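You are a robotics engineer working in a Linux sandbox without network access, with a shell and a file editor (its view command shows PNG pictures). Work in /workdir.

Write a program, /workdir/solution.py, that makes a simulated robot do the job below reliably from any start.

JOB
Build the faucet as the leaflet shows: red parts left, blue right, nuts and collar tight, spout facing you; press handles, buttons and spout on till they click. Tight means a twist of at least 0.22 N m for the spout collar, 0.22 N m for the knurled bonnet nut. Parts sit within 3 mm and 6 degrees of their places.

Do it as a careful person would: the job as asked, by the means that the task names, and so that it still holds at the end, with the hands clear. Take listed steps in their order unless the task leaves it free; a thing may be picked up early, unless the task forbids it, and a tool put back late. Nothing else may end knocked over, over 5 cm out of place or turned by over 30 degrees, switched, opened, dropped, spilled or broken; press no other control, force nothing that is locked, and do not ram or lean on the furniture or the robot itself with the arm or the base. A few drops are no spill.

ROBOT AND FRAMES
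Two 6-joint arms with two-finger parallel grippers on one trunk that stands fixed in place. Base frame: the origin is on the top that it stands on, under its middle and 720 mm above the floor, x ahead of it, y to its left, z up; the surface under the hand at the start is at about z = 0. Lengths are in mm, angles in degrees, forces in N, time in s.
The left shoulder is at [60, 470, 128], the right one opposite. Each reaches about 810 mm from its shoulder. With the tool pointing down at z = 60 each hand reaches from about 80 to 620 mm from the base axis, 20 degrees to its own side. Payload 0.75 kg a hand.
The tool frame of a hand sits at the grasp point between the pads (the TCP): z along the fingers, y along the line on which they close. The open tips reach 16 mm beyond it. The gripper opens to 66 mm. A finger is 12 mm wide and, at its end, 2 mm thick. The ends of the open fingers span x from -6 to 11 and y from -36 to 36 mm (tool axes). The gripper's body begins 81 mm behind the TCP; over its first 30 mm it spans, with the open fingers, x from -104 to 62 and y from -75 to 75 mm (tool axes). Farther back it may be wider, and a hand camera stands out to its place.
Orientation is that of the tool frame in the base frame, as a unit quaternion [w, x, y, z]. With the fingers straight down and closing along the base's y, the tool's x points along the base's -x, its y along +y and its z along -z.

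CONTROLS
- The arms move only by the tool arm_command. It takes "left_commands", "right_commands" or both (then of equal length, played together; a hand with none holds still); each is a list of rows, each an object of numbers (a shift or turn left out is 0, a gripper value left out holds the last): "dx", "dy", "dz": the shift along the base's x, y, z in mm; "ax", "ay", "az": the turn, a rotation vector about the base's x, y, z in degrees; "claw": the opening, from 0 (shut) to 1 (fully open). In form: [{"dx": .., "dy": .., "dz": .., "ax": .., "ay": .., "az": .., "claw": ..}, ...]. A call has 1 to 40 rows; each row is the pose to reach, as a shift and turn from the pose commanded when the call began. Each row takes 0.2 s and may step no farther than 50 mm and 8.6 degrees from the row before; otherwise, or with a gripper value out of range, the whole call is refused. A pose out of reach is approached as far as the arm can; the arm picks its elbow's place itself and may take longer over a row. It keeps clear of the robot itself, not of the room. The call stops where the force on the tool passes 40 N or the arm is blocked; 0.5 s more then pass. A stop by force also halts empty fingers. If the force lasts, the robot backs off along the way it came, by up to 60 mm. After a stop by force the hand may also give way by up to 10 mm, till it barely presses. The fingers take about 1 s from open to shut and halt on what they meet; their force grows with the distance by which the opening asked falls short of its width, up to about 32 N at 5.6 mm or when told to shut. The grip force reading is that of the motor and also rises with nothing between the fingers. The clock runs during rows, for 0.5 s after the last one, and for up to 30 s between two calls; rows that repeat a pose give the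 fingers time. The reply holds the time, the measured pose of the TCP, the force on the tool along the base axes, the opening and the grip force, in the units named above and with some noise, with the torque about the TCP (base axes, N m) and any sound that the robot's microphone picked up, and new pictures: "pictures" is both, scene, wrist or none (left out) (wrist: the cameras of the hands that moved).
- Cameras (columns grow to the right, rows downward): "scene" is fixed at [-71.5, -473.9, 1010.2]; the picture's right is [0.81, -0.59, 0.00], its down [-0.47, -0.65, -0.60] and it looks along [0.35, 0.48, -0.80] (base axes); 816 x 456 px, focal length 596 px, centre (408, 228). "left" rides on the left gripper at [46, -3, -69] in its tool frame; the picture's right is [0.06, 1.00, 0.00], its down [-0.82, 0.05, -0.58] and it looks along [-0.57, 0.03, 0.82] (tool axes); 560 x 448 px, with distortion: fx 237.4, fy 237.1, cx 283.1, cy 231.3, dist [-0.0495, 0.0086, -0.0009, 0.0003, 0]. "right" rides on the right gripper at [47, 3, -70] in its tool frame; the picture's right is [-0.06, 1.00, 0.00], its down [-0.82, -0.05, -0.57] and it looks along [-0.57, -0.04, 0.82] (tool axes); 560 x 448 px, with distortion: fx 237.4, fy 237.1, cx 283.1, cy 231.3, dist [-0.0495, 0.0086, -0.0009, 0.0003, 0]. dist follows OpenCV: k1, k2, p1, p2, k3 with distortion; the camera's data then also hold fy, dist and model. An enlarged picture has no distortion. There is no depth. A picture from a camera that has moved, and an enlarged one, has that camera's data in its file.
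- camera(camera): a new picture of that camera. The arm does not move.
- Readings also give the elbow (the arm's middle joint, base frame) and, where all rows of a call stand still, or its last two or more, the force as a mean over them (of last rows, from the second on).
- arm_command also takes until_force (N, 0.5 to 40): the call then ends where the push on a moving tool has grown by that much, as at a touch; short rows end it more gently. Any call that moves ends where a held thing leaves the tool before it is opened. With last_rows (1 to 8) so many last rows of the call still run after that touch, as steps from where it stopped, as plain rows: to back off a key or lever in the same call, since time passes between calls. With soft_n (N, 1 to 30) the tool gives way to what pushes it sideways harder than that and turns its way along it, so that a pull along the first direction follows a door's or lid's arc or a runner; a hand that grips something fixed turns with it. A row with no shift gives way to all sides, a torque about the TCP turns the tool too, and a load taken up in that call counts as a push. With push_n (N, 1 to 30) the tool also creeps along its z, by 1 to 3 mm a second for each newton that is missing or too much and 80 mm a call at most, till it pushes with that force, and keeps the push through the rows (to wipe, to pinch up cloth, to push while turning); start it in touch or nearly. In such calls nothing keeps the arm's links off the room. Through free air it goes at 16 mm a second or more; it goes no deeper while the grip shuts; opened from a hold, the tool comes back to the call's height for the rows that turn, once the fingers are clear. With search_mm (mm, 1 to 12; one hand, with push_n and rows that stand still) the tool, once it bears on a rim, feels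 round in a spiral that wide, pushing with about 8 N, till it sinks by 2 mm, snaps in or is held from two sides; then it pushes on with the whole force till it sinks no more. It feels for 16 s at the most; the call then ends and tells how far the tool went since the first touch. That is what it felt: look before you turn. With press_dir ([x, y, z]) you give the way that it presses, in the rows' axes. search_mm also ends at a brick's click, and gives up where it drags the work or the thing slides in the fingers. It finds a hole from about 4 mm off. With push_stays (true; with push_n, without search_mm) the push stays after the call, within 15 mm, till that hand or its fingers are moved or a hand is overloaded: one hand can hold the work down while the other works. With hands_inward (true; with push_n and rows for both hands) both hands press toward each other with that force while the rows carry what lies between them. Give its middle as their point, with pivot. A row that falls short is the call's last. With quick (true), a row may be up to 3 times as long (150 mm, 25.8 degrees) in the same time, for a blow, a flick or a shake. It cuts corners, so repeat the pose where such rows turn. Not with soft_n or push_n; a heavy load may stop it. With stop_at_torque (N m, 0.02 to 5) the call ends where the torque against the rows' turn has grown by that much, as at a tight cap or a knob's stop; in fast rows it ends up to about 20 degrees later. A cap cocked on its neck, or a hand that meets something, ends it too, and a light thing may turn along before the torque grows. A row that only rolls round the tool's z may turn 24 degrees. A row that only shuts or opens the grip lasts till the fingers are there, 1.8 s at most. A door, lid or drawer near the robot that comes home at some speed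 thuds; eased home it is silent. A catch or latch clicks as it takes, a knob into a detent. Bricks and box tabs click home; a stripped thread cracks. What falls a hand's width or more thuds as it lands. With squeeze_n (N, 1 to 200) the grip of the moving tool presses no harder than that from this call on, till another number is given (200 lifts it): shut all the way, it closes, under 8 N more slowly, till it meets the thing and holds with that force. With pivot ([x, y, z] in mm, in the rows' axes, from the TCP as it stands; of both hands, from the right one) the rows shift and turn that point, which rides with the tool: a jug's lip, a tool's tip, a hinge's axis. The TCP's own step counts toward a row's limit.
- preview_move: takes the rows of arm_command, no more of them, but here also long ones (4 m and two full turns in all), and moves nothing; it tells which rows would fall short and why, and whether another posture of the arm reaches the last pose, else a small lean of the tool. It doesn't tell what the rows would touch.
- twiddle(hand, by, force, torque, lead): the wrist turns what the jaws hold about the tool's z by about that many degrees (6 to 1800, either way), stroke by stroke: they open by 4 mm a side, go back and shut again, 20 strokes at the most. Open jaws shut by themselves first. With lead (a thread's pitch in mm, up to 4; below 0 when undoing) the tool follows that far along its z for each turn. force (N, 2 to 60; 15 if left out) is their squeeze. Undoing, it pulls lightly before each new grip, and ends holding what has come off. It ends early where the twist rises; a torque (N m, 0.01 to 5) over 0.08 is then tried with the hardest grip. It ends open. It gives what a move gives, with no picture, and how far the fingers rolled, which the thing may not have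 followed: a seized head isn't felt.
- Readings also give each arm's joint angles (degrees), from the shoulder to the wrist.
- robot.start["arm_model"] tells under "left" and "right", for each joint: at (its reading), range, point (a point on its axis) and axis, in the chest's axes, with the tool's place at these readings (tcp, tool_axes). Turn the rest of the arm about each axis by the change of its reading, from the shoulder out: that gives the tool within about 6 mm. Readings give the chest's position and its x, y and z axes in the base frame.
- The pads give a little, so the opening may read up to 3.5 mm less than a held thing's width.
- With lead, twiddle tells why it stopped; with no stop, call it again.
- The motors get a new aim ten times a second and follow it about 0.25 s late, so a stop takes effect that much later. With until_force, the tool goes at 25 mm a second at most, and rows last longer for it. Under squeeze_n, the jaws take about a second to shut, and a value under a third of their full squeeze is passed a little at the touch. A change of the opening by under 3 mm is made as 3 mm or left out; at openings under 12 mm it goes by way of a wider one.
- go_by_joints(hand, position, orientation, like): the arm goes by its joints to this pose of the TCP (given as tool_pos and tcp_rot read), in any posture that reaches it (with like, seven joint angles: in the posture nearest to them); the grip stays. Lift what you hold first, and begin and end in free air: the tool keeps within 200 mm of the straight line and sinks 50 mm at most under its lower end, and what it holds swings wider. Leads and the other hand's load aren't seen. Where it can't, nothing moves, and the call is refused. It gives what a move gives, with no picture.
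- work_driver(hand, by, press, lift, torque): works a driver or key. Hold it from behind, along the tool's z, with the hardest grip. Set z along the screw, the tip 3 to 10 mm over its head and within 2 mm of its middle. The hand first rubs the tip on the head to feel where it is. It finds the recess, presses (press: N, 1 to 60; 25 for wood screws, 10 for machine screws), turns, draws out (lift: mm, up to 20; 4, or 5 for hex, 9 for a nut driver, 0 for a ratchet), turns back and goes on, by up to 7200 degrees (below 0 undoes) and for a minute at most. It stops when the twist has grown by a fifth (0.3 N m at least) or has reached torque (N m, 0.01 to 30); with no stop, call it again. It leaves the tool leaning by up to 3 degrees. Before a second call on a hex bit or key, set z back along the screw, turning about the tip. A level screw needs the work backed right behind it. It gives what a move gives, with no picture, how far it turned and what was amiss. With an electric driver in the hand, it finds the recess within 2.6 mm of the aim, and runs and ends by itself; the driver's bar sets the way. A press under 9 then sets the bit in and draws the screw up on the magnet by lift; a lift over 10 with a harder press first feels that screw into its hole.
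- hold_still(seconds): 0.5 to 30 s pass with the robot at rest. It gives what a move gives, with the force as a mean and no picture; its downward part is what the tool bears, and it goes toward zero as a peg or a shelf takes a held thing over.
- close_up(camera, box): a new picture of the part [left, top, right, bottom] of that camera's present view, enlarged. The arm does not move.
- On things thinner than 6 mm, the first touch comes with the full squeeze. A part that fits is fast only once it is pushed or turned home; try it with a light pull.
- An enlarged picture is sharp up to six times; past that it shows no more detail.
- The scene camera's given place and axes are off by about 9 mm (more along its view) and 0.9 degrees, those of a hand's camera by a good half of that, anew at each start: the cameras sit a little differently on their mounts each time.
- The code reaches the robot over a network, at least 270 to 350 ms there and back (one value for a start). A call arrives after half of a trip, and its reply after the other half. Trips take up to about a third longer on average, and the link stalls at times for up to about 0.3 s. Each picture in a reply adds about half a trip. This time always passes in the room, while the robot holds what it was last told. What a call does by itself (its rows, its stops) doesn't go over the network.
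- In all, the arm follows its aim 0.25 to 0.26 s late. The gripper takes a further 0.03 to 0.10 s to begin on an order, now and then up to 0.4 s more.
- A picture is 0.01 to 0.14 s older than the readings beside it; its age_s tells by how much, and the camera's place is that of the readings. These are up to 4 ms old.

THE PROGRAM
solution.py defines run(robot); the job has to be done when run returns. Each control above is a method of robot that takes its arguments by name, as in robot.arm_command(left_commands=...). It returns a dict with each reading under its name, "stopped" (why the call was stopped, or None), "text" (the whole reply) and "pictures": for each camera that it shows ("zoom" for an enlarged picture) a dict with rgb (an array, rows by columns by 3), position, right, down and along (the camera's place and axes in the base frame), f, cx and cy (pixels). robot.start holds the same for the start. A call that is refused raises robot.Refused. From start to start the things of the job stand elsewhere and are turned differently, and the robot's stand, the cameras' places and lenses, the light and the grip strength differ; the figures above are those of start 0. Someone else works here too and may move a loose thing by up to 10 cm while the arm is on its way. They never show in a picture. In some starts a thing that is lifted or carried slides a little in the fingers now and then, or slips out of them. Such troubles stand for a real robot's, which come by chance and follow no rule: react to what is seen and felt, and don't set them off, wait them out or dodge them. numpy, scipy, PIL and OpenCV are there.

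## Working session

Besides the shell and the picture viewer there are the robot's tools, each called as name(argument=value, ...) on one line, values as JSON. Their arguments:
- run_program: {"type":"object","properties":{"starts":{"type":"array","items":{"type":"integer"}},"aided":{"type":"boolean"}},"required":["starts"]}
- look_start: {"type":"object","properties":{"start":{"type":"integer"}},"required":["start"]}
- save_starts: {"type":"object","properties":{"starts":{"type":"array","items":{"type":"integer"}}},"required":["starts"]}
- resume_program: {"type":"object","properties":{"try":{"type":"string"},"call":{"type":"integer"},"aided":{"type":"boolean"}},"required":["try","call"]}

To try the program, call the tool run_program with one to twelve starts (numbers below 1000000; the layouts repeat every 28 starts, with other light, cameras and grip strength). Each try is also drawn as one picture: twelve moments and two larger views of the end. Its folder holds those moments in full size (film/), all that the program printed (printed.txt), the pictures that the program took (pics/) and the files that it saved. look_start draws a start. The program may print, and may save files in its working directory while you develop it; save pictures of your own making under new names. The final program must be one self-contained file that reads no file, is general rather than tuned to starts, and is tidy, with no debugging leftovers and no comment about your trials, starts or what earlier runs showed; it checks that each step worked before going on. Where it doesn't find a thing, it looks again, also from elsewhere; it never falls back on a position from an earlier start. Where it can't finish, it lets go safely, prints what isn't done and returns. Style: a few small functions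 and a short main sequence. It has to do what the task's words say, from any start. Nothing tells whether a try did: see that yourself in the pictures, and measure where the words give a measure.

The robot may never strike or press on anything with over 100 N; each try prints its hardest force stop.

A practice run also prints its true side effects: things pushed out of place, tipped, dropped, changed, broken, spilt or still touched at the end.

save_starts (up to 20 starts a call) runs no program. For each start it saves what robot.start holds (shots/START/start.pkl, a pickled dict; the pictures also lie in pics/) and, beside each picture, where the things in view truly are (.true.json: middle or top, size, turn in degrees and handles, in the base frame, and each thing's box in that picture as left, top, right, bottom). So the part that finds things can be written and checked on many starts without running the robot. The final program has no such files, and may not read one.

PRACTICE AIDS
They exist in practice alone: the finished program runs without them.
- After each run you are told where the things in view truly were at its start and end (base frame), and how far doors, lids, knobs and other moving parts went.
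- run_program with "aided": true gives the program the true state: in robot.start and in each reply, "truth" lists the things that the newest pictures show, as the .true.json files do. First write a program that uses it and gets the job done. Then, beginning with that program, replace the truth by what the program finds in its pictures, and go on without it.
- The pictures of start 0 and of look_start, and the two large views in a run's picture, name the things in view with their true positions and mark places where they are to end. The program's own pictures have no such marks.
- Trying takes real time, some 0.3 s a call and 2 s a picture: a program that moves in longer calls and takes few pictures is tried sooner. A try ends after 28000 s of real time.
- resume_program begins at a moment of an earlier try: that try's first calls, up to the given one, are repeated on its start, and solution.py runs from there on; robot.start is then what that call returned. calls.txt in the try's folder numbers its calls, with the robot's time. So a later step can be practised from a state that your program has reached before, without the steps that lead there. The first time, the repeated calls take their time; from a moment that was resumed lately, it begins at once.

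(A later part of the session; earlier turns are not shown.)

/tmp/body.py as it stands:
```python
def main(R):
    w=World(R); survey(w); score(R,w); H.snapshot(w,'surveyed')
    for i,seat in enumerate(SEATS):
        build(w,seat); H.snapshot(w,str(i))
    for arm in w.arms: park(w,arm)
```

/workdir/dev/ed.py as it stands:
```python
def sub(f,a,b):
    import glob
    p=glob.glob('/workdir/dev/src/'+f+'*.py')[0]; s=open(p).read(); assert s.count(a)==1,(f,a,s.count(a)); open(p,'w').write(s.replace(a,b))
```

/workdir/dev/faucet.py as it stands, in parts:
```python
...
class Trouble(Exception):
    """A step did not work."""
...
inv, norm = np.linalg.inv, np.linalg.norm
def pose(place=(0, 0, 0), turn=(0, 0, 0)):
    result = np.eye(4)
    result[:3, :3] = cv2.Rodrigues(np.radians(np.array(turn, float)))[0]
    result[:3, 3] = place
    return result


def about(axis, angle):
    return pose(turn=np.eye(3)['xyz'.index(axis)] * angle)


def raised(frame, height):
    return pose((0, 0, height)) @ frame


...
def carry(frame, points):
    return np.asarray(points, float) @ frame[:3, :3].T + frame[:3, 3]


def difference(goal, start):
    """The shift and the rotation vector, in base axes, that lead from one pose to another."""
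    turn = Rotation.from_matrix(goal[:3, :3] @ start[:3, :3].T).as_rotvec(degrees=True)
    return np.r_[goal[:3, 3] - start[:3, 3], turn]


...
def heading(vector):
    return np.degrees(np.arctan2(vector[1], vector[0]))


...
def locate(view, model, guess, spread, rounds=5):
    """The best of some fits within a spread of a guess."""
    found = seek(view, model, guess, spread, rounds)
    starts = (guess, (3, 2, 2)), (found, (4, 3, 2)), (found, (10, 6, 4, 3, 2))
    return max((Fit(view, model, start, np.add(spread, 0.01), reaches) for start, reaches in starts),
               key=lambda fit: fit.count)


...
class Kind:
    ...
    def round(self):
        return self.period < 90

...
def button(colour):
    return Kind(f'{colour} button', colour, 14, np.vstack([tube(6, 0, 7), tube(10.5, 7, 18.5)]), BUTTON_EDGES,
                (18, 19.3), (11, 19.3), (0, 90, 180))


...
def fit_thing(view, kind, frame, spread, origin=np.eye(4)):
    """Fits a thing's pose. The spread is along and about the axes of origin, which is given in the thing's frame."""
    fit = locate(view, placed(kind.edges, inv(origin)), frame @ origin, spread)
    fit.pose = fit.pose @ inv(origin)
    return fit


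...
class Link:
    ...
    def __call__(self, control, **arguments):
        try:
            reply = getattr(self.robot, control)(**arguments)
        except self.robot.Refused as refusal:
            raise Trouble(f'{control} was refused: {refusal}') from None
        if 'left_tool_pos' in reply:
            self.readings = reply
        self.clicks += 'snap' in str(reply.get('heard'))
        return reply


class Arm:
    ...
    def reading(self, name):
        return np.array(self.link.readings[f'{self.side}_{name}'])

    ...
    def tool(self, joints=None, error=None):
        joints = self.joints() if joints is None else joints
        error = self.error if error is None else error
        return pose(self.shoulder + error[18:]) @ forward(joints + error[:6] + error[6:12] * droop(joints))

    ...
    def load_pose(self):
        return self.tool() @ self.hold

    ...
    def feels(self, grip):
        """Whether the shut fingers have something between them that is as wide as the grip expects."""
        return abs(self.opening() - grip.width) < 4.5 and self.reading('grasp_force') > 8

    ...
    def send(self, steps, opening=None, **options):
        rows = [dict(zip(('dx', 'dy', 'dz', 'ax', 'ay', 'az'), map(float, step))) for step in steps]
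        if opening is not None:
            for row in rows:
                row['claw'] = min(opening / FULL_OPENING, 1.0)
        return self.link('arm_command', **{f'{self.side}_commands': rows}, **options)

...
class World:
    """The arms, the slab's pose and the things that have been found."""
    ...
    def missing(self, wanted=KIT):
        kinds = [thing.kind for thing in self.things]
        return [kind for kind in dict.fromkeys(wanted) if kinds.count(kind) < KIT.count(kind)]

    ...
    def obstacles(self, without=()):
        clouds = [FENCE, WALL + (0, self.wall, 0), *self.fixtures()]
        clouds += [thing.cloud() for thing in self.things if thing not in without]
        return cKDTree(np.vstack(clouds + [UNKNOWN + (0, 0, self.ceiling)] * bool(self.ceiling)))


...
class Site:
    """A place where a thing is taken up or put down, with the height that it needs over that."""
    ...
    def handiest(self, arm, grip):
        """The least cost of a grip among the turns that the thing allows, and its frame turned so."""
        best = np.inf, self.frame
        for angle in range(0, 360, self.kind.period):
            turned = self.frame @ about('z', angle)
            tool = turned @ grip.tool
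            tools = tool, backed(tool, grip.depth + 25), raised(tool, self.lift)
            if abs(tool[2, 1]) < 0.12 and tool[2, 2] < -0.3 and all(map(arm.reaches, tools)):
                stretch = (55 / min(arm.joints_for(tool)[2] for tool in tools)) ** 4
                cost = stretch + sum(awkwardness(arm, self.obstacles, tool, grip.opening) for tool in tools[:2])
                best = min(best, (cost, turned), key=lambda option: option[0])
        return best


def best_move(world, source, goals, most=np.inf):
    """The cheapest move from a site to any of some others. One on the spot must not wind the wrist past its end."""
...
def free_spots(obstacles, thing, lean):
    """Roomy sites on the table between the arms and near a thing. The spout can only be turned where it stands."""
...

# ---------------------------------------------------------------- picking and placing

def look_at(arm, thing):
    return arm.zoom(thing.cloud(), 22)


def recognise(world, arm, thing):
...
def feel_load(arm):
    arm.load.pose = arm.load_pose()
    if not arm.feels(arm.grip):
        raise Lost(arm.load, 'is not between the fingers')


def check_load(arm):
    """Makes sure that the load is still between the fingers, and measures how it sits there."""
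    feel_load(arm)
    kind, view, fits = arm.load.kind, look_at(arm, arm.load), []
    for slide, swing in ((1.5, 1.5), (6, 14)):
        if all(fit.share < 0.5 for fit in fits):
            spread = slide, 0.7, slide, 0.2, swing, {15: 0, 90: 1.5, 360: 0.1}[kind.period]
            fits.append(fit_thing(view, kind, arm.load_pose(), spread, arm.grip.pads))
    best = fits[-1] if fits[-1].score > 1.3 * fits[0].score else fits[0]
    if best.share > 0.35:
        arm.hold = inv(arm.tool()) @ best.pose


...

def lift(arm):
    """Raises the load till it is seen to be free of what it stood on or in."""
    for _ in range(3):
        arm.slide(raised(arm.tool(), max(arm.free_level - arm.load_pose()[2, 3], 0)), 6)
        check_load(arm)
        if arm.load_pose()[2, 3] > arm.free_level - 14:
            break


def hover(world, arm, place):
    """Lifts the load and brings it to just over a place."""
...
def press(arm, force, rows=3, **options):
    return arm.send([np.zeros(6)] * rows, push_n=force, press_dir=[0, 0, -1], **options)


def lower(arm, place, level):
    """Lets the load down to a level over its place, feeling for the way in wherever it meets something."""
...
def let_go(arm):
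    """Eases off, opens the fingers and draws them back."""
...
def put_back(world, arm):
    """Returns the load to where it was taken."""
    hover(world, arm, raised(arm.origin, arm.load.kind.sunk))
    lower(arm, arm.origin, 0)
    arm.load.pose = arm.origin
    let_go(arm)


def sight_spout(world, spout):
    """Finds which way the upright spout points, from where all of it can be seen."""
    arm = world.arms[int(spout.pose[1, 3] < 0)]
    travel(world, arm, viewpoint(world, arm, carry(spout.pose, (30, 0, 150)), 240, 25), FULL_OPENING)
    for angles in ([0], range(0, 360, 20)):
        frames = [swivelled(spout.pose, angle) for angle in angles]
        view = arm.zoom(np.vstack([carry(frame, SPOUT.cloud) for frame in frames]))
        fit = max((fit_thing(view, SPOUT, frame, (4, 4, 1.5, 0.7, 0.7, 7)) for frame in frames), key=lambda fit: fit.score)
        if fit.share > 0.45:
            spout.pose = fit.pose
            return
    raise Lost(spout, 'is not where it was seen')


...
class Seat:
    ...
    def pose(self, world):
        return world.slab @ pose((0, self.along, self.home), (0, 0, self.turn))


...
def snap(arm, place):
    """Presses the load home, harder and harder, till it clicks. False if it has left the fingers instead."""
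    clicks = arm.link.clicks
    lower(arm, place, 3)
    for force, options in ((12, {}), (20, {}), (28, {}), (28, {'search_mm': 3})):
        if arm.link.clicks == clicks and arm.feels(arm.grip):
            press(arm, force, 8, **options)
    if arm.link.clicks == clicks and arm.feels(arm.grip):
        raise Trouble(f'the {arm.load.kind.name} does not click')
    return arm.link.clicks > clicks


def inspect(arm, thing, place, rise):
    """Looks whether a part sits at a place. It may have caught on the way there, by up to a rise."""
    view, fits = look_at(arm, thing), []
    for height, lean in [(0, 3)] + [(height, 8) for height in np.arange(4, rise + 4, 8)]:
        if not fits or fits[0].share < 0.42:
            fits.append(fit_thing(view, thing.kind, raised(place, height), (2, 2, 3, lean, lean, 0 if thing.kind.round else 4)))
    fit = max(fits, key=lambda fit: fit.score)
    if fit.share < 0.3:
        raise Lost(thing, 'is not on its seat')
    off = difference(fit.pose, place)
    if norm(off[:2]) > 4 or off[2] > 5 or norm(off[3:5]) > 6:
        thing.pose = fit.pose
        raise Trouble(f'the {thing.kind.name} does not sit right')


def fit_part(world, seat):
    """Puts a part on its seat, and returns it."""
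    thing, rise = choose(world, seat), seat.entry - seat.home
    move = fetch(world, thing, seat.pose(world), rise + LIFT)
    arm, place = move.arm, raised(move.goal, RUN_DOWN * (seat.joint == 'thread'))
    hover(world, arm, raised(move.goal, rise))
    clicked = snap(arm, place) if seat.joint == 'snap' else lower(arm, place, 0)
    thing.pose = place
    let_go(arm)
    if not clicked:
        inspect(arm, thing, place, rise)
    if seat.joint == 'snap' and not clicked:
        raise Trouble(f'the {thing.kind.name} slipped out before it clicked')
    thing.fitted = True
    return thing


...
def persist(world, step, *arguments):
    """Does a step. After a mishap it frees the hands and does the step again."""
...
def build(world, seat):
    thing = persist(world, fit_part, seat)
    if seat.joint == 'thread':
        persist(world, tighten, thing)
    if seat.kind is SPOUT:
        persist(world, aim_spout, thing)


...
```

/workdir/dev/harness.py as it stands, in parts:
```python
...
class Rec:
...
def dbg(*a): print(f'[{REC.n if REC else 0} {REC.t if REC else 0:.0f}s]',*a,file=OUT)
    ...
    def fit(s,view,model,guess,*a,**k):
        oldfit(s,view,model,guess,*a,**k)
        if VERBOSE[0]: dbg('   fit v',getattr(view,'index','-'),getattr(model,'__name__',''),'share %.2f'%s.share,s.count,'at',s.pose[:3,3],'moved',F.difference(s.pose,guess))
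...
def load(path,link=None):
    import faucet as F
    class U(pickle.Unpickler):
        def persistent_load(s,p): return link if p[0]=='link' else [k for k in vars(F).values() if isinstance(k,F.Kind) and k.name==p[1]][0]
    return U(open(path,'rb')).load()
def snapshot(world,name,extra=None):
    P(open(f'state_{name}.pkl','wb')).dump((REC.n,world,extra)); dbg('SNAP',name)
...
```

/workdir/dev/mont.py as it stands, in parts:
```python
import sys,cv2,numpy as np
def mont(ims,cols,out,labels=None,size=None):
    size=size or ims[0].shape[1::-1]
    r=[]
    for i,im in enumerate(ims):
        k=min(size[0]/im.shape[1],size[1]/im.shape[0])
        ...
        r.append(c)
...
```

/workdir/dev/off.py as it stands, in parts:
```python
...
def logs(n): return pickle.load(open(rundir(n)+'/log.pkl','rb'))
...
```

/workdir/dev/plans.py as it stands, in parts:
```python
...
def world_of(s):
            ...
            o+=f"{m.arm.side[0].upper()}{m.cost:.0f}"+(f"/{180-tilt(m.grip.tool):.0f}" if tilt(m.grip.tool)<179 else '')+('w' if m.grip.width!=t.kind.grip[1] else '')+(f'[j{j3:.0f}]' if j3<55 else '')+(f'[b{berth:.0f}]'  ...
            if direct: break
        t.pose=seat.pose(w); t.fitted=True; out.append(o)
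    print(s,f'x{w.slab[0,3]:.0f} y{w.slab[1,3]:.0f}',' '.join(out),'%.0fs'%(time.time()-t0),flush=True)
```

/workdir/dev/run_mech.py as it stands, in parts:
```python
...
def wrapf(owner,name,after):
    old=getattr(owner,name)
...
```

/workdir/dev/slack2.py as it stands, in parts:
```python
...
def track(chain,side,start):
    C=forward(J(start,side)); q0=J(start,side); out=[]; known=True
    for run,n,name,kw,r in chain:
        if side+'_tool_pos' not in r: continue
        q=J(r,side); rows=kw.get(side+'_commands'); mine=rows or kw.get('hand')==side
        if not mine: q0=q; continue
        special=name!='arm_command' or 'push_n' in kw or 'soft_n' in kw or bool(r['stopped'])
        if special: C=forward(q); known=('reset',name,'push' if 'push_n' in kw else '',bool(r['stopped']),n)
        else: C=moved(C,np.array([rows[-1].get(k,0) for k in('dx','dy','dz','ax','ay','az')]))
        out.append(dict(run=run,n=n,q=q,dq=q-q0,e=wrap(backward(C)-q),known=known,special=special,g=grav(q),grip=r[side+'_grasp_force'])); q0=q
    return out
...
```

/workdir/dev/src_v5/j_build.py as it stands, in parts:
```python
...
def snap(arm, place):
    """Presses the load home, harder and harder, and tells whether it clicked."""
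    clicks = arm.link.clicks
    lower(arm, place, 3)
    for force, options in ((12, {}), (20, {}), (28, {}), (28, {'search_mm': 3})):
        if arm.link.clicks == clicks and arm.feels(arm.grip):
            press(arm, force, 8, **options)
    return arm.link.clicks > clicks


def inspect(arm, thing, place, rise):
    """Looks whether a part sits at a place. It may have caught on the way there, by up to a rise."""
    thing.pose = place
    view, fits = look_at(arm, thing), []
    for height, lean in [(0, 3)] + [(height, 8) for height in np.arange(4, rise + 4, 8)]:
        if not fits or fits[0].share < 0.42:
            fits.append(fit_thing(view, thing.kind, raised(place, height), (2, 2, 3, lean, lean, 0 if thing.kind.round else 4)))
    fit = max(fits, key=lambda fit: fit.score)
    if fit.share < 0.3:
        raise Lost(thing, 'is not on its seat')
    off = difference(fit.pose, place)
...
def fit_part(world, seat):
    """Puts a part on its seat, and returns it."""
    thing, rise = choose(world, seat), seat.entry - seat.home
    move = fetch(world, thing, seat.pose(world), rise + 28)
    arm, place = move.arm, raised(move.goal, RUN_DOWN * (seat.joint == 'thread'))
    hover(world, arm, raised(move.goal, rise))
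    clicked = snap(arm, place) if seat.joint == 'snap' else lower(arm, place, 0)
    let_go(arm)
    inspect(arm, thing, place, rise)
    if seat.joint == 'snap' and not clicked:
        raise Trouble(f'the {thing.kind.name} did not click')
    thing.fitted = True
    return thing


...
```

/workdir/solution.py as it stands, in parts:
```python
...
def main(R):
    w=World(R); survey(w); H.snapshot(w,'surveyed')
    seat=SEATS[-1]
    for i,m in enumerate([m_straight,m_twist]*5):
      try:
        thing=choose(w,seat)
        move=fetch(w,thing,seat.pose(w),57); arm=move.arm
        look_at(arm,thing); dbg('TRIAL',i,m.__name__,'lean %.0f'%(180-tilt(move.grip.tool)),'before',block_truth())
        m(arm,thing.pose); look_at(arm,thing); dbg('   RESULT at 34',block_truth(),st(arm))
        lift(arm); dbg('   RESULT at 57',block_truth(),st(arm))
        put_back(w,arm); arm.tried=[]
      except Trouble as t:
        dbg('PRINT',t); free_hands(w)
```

View /workdir/out/s.jpg

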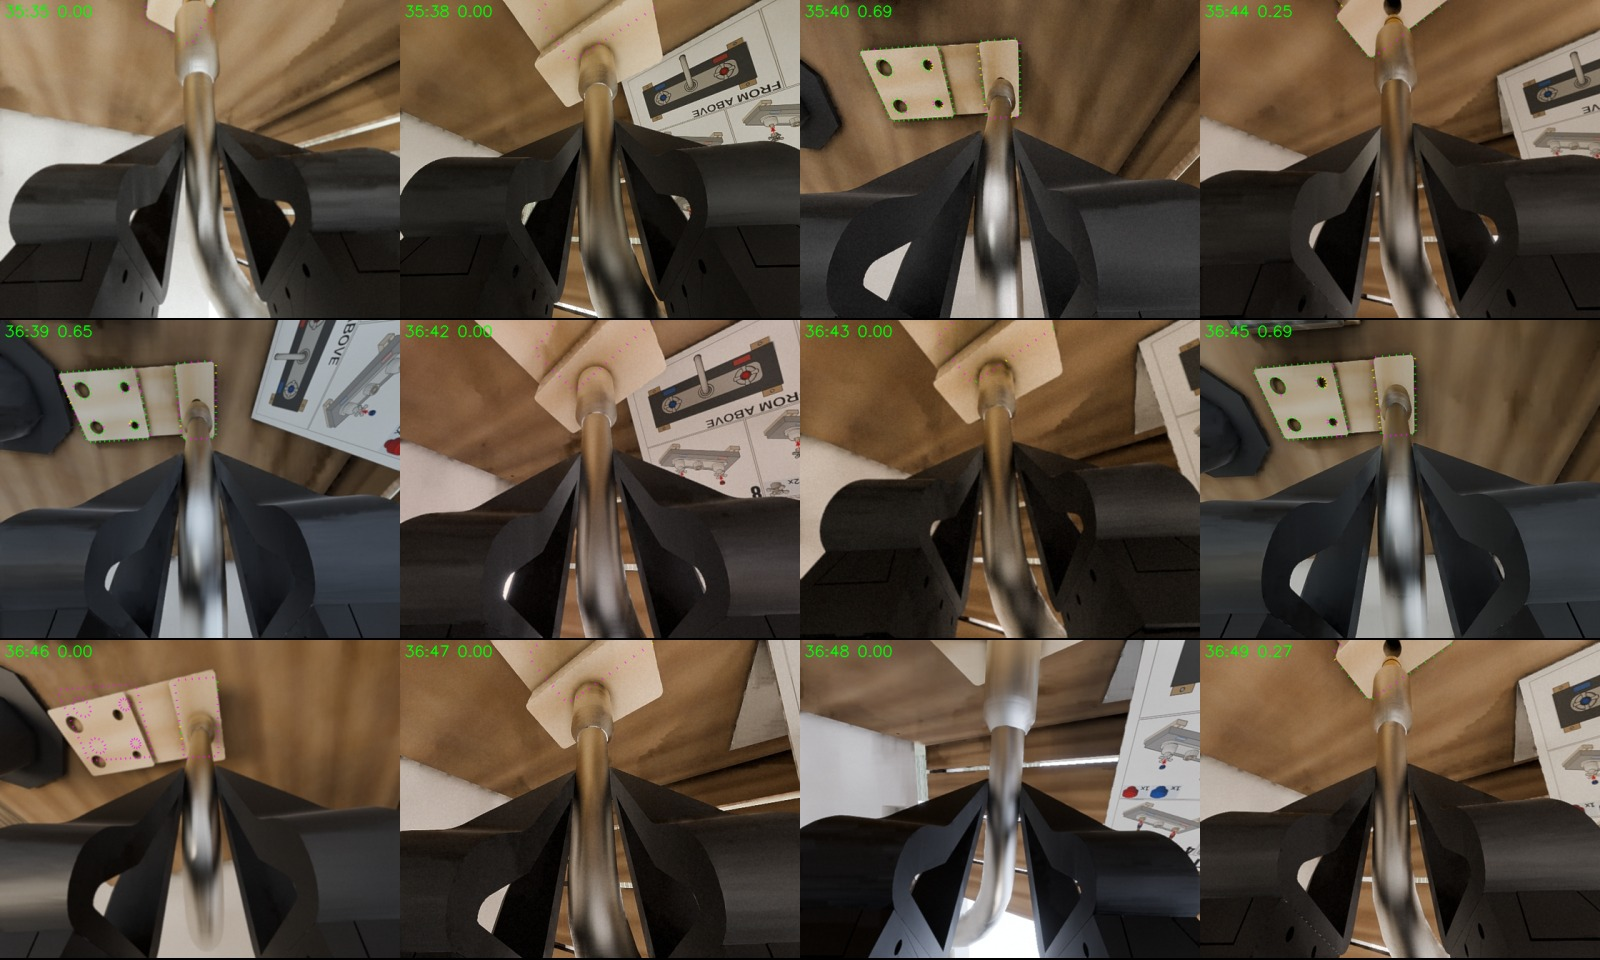

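```bash
cd /workdir; cat > /tmp/wg.py <<'E'
from off import *
import collections
R=collections.defaultdict(list)
for run in '35:35 35:38 35:40 35:44 36:39 36:42 36:43 36:45 36:46 36:47 36:48 36:49'.split():
    L=[l for l in logs(run) if l[1]=='arm_command']
    for s in('left','right'):
        C=[l for l in L if s+'_commands' in l[2]]; seq=[]
        for a,b in zip(C,C[1:]):
            d=np.subtract(b[3][s+'_tool_pos'],a[3][s+'_tool_pos'])
            if abs(d[2])>5 and norm(d[:2])<0.35*abs(d[2]) and not b[2].get('push_n') and b[3][s+'_grasp_force']<8: seq.append((b[0],np.sign(d[2]),np.array(b[3][s+'_tool_pos']),b[3][s+'_force'][2]))
        for a,b in zip(seq,seq[1:]):
            if a[1]!=b[1] and norm(a[2]-b[2])<30: R[run,s].append((a[3]+b[3])/2)
for k,v in R.items(): print(k,len(v),'mean %.2f sd %.2f min %.1f max %.1f'%(np.mean(v),np.std(v),min(v),max(v)))
E
dev/py /tmp/wg.py; cat /tmp/bash_jobs.1000/*/stdout 2>/dev/null | grep -c xxxx; grep -h -E "slide|TRIAL|trial" runs/037_start42/dbg.txt | cut -c1-170 | head -40
```

```text
('35:35', 'left') 3 mean -0.92 sd 0.25 min -1.2 max -0.6
('35:35', 'right') 4 mean -1.01 sd 0.33 min -1.5 max -0.6
('35:38', 'left') 1 mean -1.65 sd 0.00 min -1.7 max -1.7
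('35:38', 'right') 4 mean -1.02 sd 0.13 min -1.2 max -0.8
('35:40', 'right') 11 mean -1.05 sd 0.55 min -2.0 max 0.2
('35:44', 'left') 1 mean -1.10 sd 0.00 min -1.1 max -1.1
('35:44', 'right') 4 mean -0.51 sd 0.12 min -0.6 max -0.3
('36:39', 'right') 5 mean -0.78 sd 0.25 min -1.0 max -0.4
('36:42', 'left') 1 mean -1.40 sd 0.00 min -1.4 max -1.4
('36:42', 'right') 4 mean -1.28 sd 0.36 min -1.7 max -0.7
('36:43', 'left') 4 mean -0.66 sd 0.20 min -0.9 max -0.4
('36:43', 'right') 7 mean -0.96 sd 0.34 min -1.3 max -0.2
('36:45', 'right') 7 mean -1.09 sd 0.62 min -1.9 max -0.1
('36:46', 'right') 10 mean -0.91 sd 0.37 min -1.8 max -0.2
('36:47', 'left') 4 mean -1.20 sd 0.54 min -2.0 max -0.6
('36:47', 'right') 3 mean -0.85 sd 0.43 min -1.5 max -0.5
('36:48', 'left') 6 mean -0.82 sd 0.40 min -1.4 max -0.0
('36:48', 'right') 4 mean -0.34 sd 0.37 min -0.8 max 0.1
('36:49', 'left') 3 mean -1.03 sd 0.10 min -1.2 max -0.9
('36:49', 'right') 9 mean -1.34 sd 0.97 min -2.8 max 0.6
0
[93 292s]       slide [  1.16   2.56 -74.85] miss [ 2.52 -2.21 -0.96  0.21 -0.13  0.02] F [1.1 0.1 4.7] {}
[94 294s]       slide [-2.53  2.31 -4.04] miss [-0.05 -1.   -2.06  0.01  0.46 -0.7 ] F [3.3 0.6 4.8] {}
[99 305s]       slide [0.13 0.25 8.  ] miss [-0.7   0.04  3.91  0.2  -0.23  0.45] F [ 1.4  2.2 -5.6] {}
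[100 309s]       slide [ 2.    2.37 73.49] miss [ 0.34  0.8  -0.71  0.02 -0.32 -0.29] F [-11.1  -4.5  -6. ] {}
[101 310s]       slide [-0.   -0.18 20.7 ] miss [-0.34  0.46  0.18 -0.    0.11  0.11] F [-11.9  -4.6  -8.3] {}
[110 325s]       slide [ 16.43  -9.81 -35.96] miss [-1.45  0.15 -0.49  0.13 -0.39 -0.06] F [-0.6  1.2  4.4] {}
[111 326s]       slide [ 3.61 -1.34 -3.86] miss [ 0.6  -0.05  0.07 -0.22  0.43  0.46] F [-8.5 -4.3 -0.9] {}
[113 328s] TRIAL 0 m_straight lean 30 before [([368.0, -342.0, 20.0], -79.0, 0, [0.0, 39.0])]
[114 330s]       slide [-2.18 -2.23  0.06] miss [-0.34 -0.04 -0.16 -0.04 -0.23 -0.52] F [10.9  7.3 -0.4] {}
[115 334s]       slide [ 0.34  0.04 34.16] miss [-0.58 -1.08 -1.19 -0.29  0.5   0.03] F [ 1.6  1.3 -9.6] {}
[117 337s]       slide [ 0.    0.   24.19] miss [ 0.26 -0.06  0.09  0.07 -0.05  0.07] F [ 1.2  0.5 -7.4] {}
[119 339s]       slide [0. 0. 0.] miss [ 0.2   0.3   1.    0.01 -0.06  0.09] F [ 2.2  1.7 -7.3] {}
[126 348s]       slide [ 0.17 -0.14 -5.99] miss [ 0.58 -1.44  0.38 -0.25 -0.4  -0.23] F [1.  0.4 2.8] {}
[127 350s]       slide [-0.58  1.44 -5.99] miss [ 1.5  -1.56  4.3  -0.26 -0.55  0.03] F [-1.4 -1.8  7. ] {}
[130 370s]       slide [-3.12  1.2  -6.  ] miss [ 3.46 -0.02  6.11 -0.21 -0.93  0.94] F [ 2.6  1.  16.2] {}
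[134 393s]       slide [ 3.08  3.63 -6.05] miss [ 0.49 -2.85  5.94  0.12 -0.64 -0.11] F [-5.1 -2.3  8.6] {}
[138 415s]       slide [ 0.51  9.13 -6.11] miss [ 0.6  -5.39  5.06  0.01 -0.63  0.11] F [-0.4 -0.7 15. ] {}
[141 421s]       slide [ 0.    0.   32.62] miss [ -6.94  -4.53 -10.84  -1.05   2.18  -0.08] F [ 1.4  0.5 -8.5] {}
[148 430s]       slide [ 0.77 -1.18 -6.02] miss [-0.25 -0.65 -0.28  0.07  0.15 -0.1 ] F [0.9 0.7 2.1] {}
[149 432s]       slide [ 0.25  0.65 -6.  ] miss [ 2.4  -0.35  3.39 -0.09 -0.81 -0.1 ] F [0.8 1.6 7.6] {}
[152 452s]       slide [-3.84 -0.67 -5.94] miss [ 4.35 -0.4   5.86  0.11 -1.23 -0.06] F [ 2.1 -0.1 16.8] {}
[156 465s]       slide [-5.1   1.16 -5.87] miss [ 1.55  0.16  5.03  0.33 -0.8   0.24] F [ 9.   7.  -2.5] {}
[158 468s]       slide [-0.94  0.34 -2.71] miss [ 3.87  0.71  0.8  -0.44 -0.35  0.23] F [-9.7 -6.5  8.4] {}
[161 473s]       slide [-3.47  2.03  6.92] miss [-0.8   0.27 -0.82  0.2   0.62  0.11] F [ 3.4  3.7 -4.2] {}
[162 476s]       slide [-17.39  10.38  37.14] miss [-0.79 -0.75 -1.5   0.02  0.22 -0.13] F [ 1.5  0.  -6.3] {}
[163 478s]       slide [-7.87  5.82 18.8 ] miss [-0.47  0.86  1.46  0.05 -0.27  0.13] F [ 1.1 -0.1 -5.2] {}
[175 500s]       slide [ 15.31 -21.55 -28.46] miss [ 0.2   9.43  8.39  1.02 -2.24  0.76] F [-1.3  6.2 12.5] {}
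[176 502s]       slide [  1.74 -12.15 -12.1 ] miss [ 0.02 -9.84 -8.52 -0.89  2.05 -0.38] F [-2.3 -0.5  2.3] {}
[178 505s]       slide [-2.86  4.48  5.98] miss [ 0.91 -1.51 -0.29  0.01  0.32 -0.58] F [ 1.9  0.1 -6.7] {}
[179 508s]       slide [-15.93  25.01  31.7 ] miss [-1.13  0.92  1.33  0.18 -0.29  0.  ] F [ 2.2  0.1 -5. ] {}
[180 509s]       slide [-6.02 10.27 13.63] miss [ 1.46 -1.23  0.44 -0.02 -0.36  0.13] F [ 1.6  0.5 -6.3] {}
[195 538s]       slide [ 28.6  -13.5  -24.99] miss [-0.15  0.58  0.61  0.26 -0.21  0.03] F [0.1 0.9 3.8] {}
[196 539s]       slide [ 3.71 -2.31 -3.66] miss [0.22 0.19 0.88 0.23 0.08 0.09] F [-4.4 -3.1  1. ] {}
[198 541s] TRIAL 2 m_straight lean 52 before [([363.0, -343.0, 20.0], -78.0, 0, [0.0, 39.0])]
[199 543s]       slide [-1.32 -4.46  0.15] miss [-1.46 -0.16 -0.59 -0.07 -0.1   0.02] F [ 8.3  8.2 -3.1] {}
[200 547s]       slide [ 1.46  0.16 34.59] miss [-0.26 -1.15 -0.82 -0.24  0.43  0.18] F [ 1.5  0.6 -9.3] {}
[202 549s]       slide [ 0.    0.   23.84] miss [ 0.1  -0.34 -0.39 -0.11  0.22 -0.14] F [ 1.4  1.1 -9.2] {}
[204 552s]       slide [0. 0. 0.] miss [ 0.2   0.2   0.7   0.13 -0.15 -0.  ] F [ 1.2  1.5 -7.4] {}
[211 561s]       slide [-0.05 -0.77 -6.01] miss [ 0.01 -1.08 -1.04 -0.23  0.09  0.05] F [2.  3.6 0.4] {}
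[212 562s]       slide [-0.01  1.08 -5.97] miss [ 0.34 -1.41  5.19 -0.37 -0.38  0.11] F [-1.1  0.   5.5] {}
```

```bash
cd /workdir; cp -r dev/src dev/src_v6; cat > /tmp/e.py <<'E'
import sys; sys.path.insert(0,'dev')
from ed import sub
sub('b',"""               key=lambda fit: fit.count)""","""               key=lambda fit: fit.score)""")
sub('c',"(18, 19.3), (11, 19.3)","(18.8, 19.3), (11, 19.3)")
sub('i','''    """Makes sure that the load is still between the fingers, and measures how it sits there."""
    feel_load(arm)
    kind, view, fits = arm.load.kind, look_at(arm, arm.load), []
    for slide, swing in ((1.5, 1.5), (6, 14)):
        if all(fit.share < 0.5 for fit in fits):
            spread = slide, 0.7, slide, 0.2, swing, {15: 0, 90: 1.5, 360: 0.1}[kind.period]
            fits.append(fit_thing(view, kind, arm.load_pose(), spread, arm.grip.pads))
    best = fits[-1] if fits[-1].score > 1.3 * fits[0].score else fits[0]
    if best.share > 0.35:
''','''    """Makes sure that the load is still between the fingers, and measures how it has slid or swung there."""
    feel_load(arm)
    kind, view, pads = arm.load.kind, look_at(arm, arm.load), arm.grip.pads
    spread = 1.5, 0.7, 2, 0.2, 2, {15: 0, 90: 1.5, 360: 0.1}[kind.period]
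    best = fit_thing(view, kind, arm.load_pose(), spread, pads)
    if best.share < 0.55:
        slips = [pose((0, 0, -slide)) for slide in (5, 10)] + [about('y', swing) for swing in (6, -6, 12, -12)]
        frames = [arm.tool() @ inv(arm.grip.tool)] + [arm.load_pose() @ pads @ slip @ inv(pads) for slip in slips]
        other = max((fit_thing(view, kind, frame, spread, pads) for frame in frames), key=lambda fit: fit.score)
        best = other if other.score > 1.2 * best.score else best
    if best.share > 0.35:
''')
sub('i','''def lift(arm):
''','''def draw_out(arm):
    """Draws the spout out of its hole. It has to be upright for that, or it binds and takes the block along, which
    shows in its weight. The joints' friction cancels between a move up and one down."""
    upright, forces = pose(carry(arm.origin, (0, 0, 15)) - (0, 0, 15), (0, 0, heading(arm.origin[:, 0]))), []
    for height in (0, 22, 11):
        arm.slide(raised(upright, height) @ inv(arm.hold), 2)
        forces.append(arm.reading('force')[2])
    if np.mean(forces[1:]) < -HEAVY:
        arm.slide(upright @ inv(arm.hold), 2)
        arm.load.pose = arm.origin
        let_go(arm)
        raise Trouble('the spout binds in its hole')
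    arm.slide(raised(upright, SPOUT.sunk + 5) @ inv(arm.hold), 2)


def lift(arm):
''')
sub('i','''# ---------------------------------------------------------------- picking and placing

''','''# ---------------------------------------------------------------- picking and placing

HEAVY = 4.2     # N as read, which is more than the spout weighs


''')
sub('i','''    """Returns the load to where it was taken."""
    hover(world, arm, raised(arm.origin, arm.load.kind.sunk))
    lower(arm, arm.origin, 0)
    arm.load.pose = arm.origin
    let_go(arm)
''','''    """Returns the load to where it was taken. Failing that, it is lowered till it rests on something."""
    try:
        hover(world, arm, raised(arm.origin, arm.load.kind.sunk))
        lower(arm, arm.origin, 0)
        arm.load.pose = arm.origin
    except Trouble:
        for _ in range(4):
            feel_load(arm)
            press(arm, 2, 25)
    let_go(arm)
''')
sub('i','''        if direct:
            return move
''','''        if direct and thing.kind is SPOUT:
            draw_out(arm=move.arm)
        if direct:
            return move
'''.replace('arm=move','move'))
sub('j','''    """Presses the load home, harder and harder, till it clicks. False if it has left the fingers instead."""
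    clicks = arm.link.clicks
    lower(arm, place, 3)
    for force, options in ((12, {}), (20, {}), (28, {}), (28, {'search_mm': 3})):
        if arm.link.clicks == clicks and arm.feels(arm.grip):
            press(arm, force, 8, **options)
    if arm.link.clicks == clicks and arm.feels(arm.grip):
        raise Trouble(f'the {arm.load.kind.name} does not click')
    return arm.link.clicks > clicks
''','''    """Presses the load home, harder and harder, and tells whether it clicked."""
    clicks = arm.link.clicks
    lower(arm, place, 3)
    for force in (12, 20, 28):
        if arm.link.clicks == clicks and arm.feels(arm.grip):
            press(arm, force, 8)
    return arm.link.clicks > clicks


def put_on(world, arm, seat, goal, place):
    """Lets the load down onto its seat, starting over if it does not go on, and tells whether it clicked."""
    for attempts_left in range(4 if seat.kind is SPOUT else 1, -1, -1):
        try:
            hover(world, arm, raised(goal, seat.entry - seat.home))
            return snap(arm, place) if seat.joint == 'snap' else lower(arm, place, 0)
        except Trouble:
            if not attempts_left or not arm.feels(arm.grip):
                raise
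''')
sub('j','''    off = difference(fit.pose, place)
    if norm(off[:2]) > 4 or off[2] > 5 or norm(off[3:5]) > 6:
        thing.pose = fit.pose
        raise Trouble(f'the {thing.kind.name} does not sit right')
''','''    off, thing.pose = difference(fit.pose, place), fit.pose
    if norm(off[:2]) > 4 or off[2] > 5 or norm(off[3:5]) > 6:
        raise Trouble(f'the {thing.kind.name} does not sit right')
''')
sub('j','''    hover(world, arm, raised(move.goal, rise))
    clicked = snap(arm, place) if seat.joint == 'snap' else lower(arm, place, 0)
    thing.pose = place
''','''    clicked = put_on(world, arm, seat, move.goal, place)
    thing.pose = place
''')
sub('j','''        raise Trouble(f'the {thing.kind.name} slipped out before it clicked')
    thing.fitted = True
''','''        raise Trouble(f'the {thing.kind.name} did not click')
    thing.pose, thing.fitted = place, True
''')
sub('h',"stretch = (55 / min(","stretch = (55 / min(")
E
python3 /tmp/e.py; cat > /tmp/p20.py <<'E'
from plans import *
for s in (20,5,2):
    w=world_of(s)
    for seat in SEATS[:-1]:
        c=[t for t in w.things if t.kind is seat.kind and not t.fitted]
        for t in c[:1]: t.pose=seat.pose(w); t.fitted=True
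    t=[t for t in w.things if t.kind is SPOUT][0]; ob=w.obstacles([t]); src=Site(ob,SPOUT,t.pose,57); g=[Site(ob,SPOUT,SEATS[-1].pose(w),57)]
    print(s,t.pose[:3,3],heading(t.pose[:,0]),best_move(w,src,g).cost)
    for spot in free_spots(ob,t,0):
        a,b=best_move(w,src,[spot]),best_move(w,spot,g); print('  ',round(heading(spot.frame[:,0])),a.cost,a.arm and a.arm.side,b.cost,b.arm and b.arm.side)
E
cp /tmp/p20.py dev/p20.py; dev/py dev/p20.py
```

```text
20 [ 366.12 -138.08   10.  ] -87.0 11.69968076641539
   -27 3.658318945424321 right inf None
   -147 7.221139937916293 right 6.0090990813751075 left
   3 3.554873004200747 right 10.46693470073147 right
   -177 inf None 5.837959592770419 right
   33 3.5122900090384466 right 6.987152974369352 right
   153 inf None 5.263279517591027 right
5 [ 346.08 -180.03   10.  ] -88.0 inf
   -28 2.0126384795738588 right inf None
   -148 5.839776958367686 right 6.049978890908169 right
   2 1.8521977079554572 right 7.504512279640296 right
   -178 inf None 5.8763485087695875 right
   32 1.7756770795428052 right 6.307180964081579 right
   152 inf None 5.331963389871329 right
2 [ 378.4  -227.68   10.  ] -81.0 inf
   -21 1.6326388003727512 right 5.201736234194904 right
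   -141 5.0907555817000425 right 5.277094009701061 right
   9 1.5131281816115285 right 4.802444053135672 right
   -171 6.680513679738606 right 4.834988617228239 right
   39 1.47687688008268 right 4.5389943386285285 right
   159 inf None 4.571812682946687 right
```

```bash
cd /workdir; cat > /tmp/e.py <<'E'
import sys; sys.path.insert(0,'dev')
from ed import sub
sub('h',"for tool in tools)) ** 4","for tool in tools)) ** 6")
sub('h',"detour = 2 if","detour = 1 if")
E
python3 /tmp/e.py; dev/py dev/plans.py spo 20 2 5 0 1 3 4 6 8 9 13 22 23 24 25 26 27
cat > dev/body_full.py <<'E'
AIDED=False
def _draw(r,arm):
    if r is None: dbg('  DRAW')
wrapf(F,'draw_out',_draw)
def main(R):
    w=World(R); todo=list(SEATS)
    try:
        persist(w,survey); H.snapshot(w,'surveyed'); dbg('SURVEY',[(t.kind.name,t.pose[:3,3].round().tolist()) for t in w.things],w.missing())
        for i,seat in enumerate(SEATS):
            build(w,seat); H.snapshot(w,str(i))
    except Trouble as t: F.print('GIVING UP',t)
    persist(w,finish)
E
cp dev/body_full.py /tmp/body.py; dev/mk
```

```text
20 x235 y110 spo:R12>(366,-138,33,t0)R7/40 1s
2 x235 y10 spo:R7>(378,-228,39,t0)R4/30 0s
5 x235 y110 spo:R9>(346,-180,32,t0)R6/40 1s
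0 x285 y60 spo:R6/40 1s
1 x285 y-140 spo:R2 0s
3 x285 y-240 spo:R1 0s
4 x285 y-240 spo:R2 0s
6 x285 y60 spo:R9>(403,-216,32,t0)R6/40 1s
8 x285 y-40 spo:R6>(358,-309,32,t0)R4/30 1s
9 x285 y60 spo:R8>(399,-219,35,t0)R6/40 1s
13 x285 y-240 spo:R1 0s
22 x285 y-140 spo:R2 0s
23 x285 y60 spo:R8>(358,-210,31,t0)R6/40 1s
24 x285 y-90 spo:R6>(433,-350,29,t0)R4/30 1s
25 x285 y-190 spo:R2 0s
26 x285 y-40 spo:R6>(408,-359,26,t0)R4/30 1s
27 x285 y-240 spo:R1 0s
```

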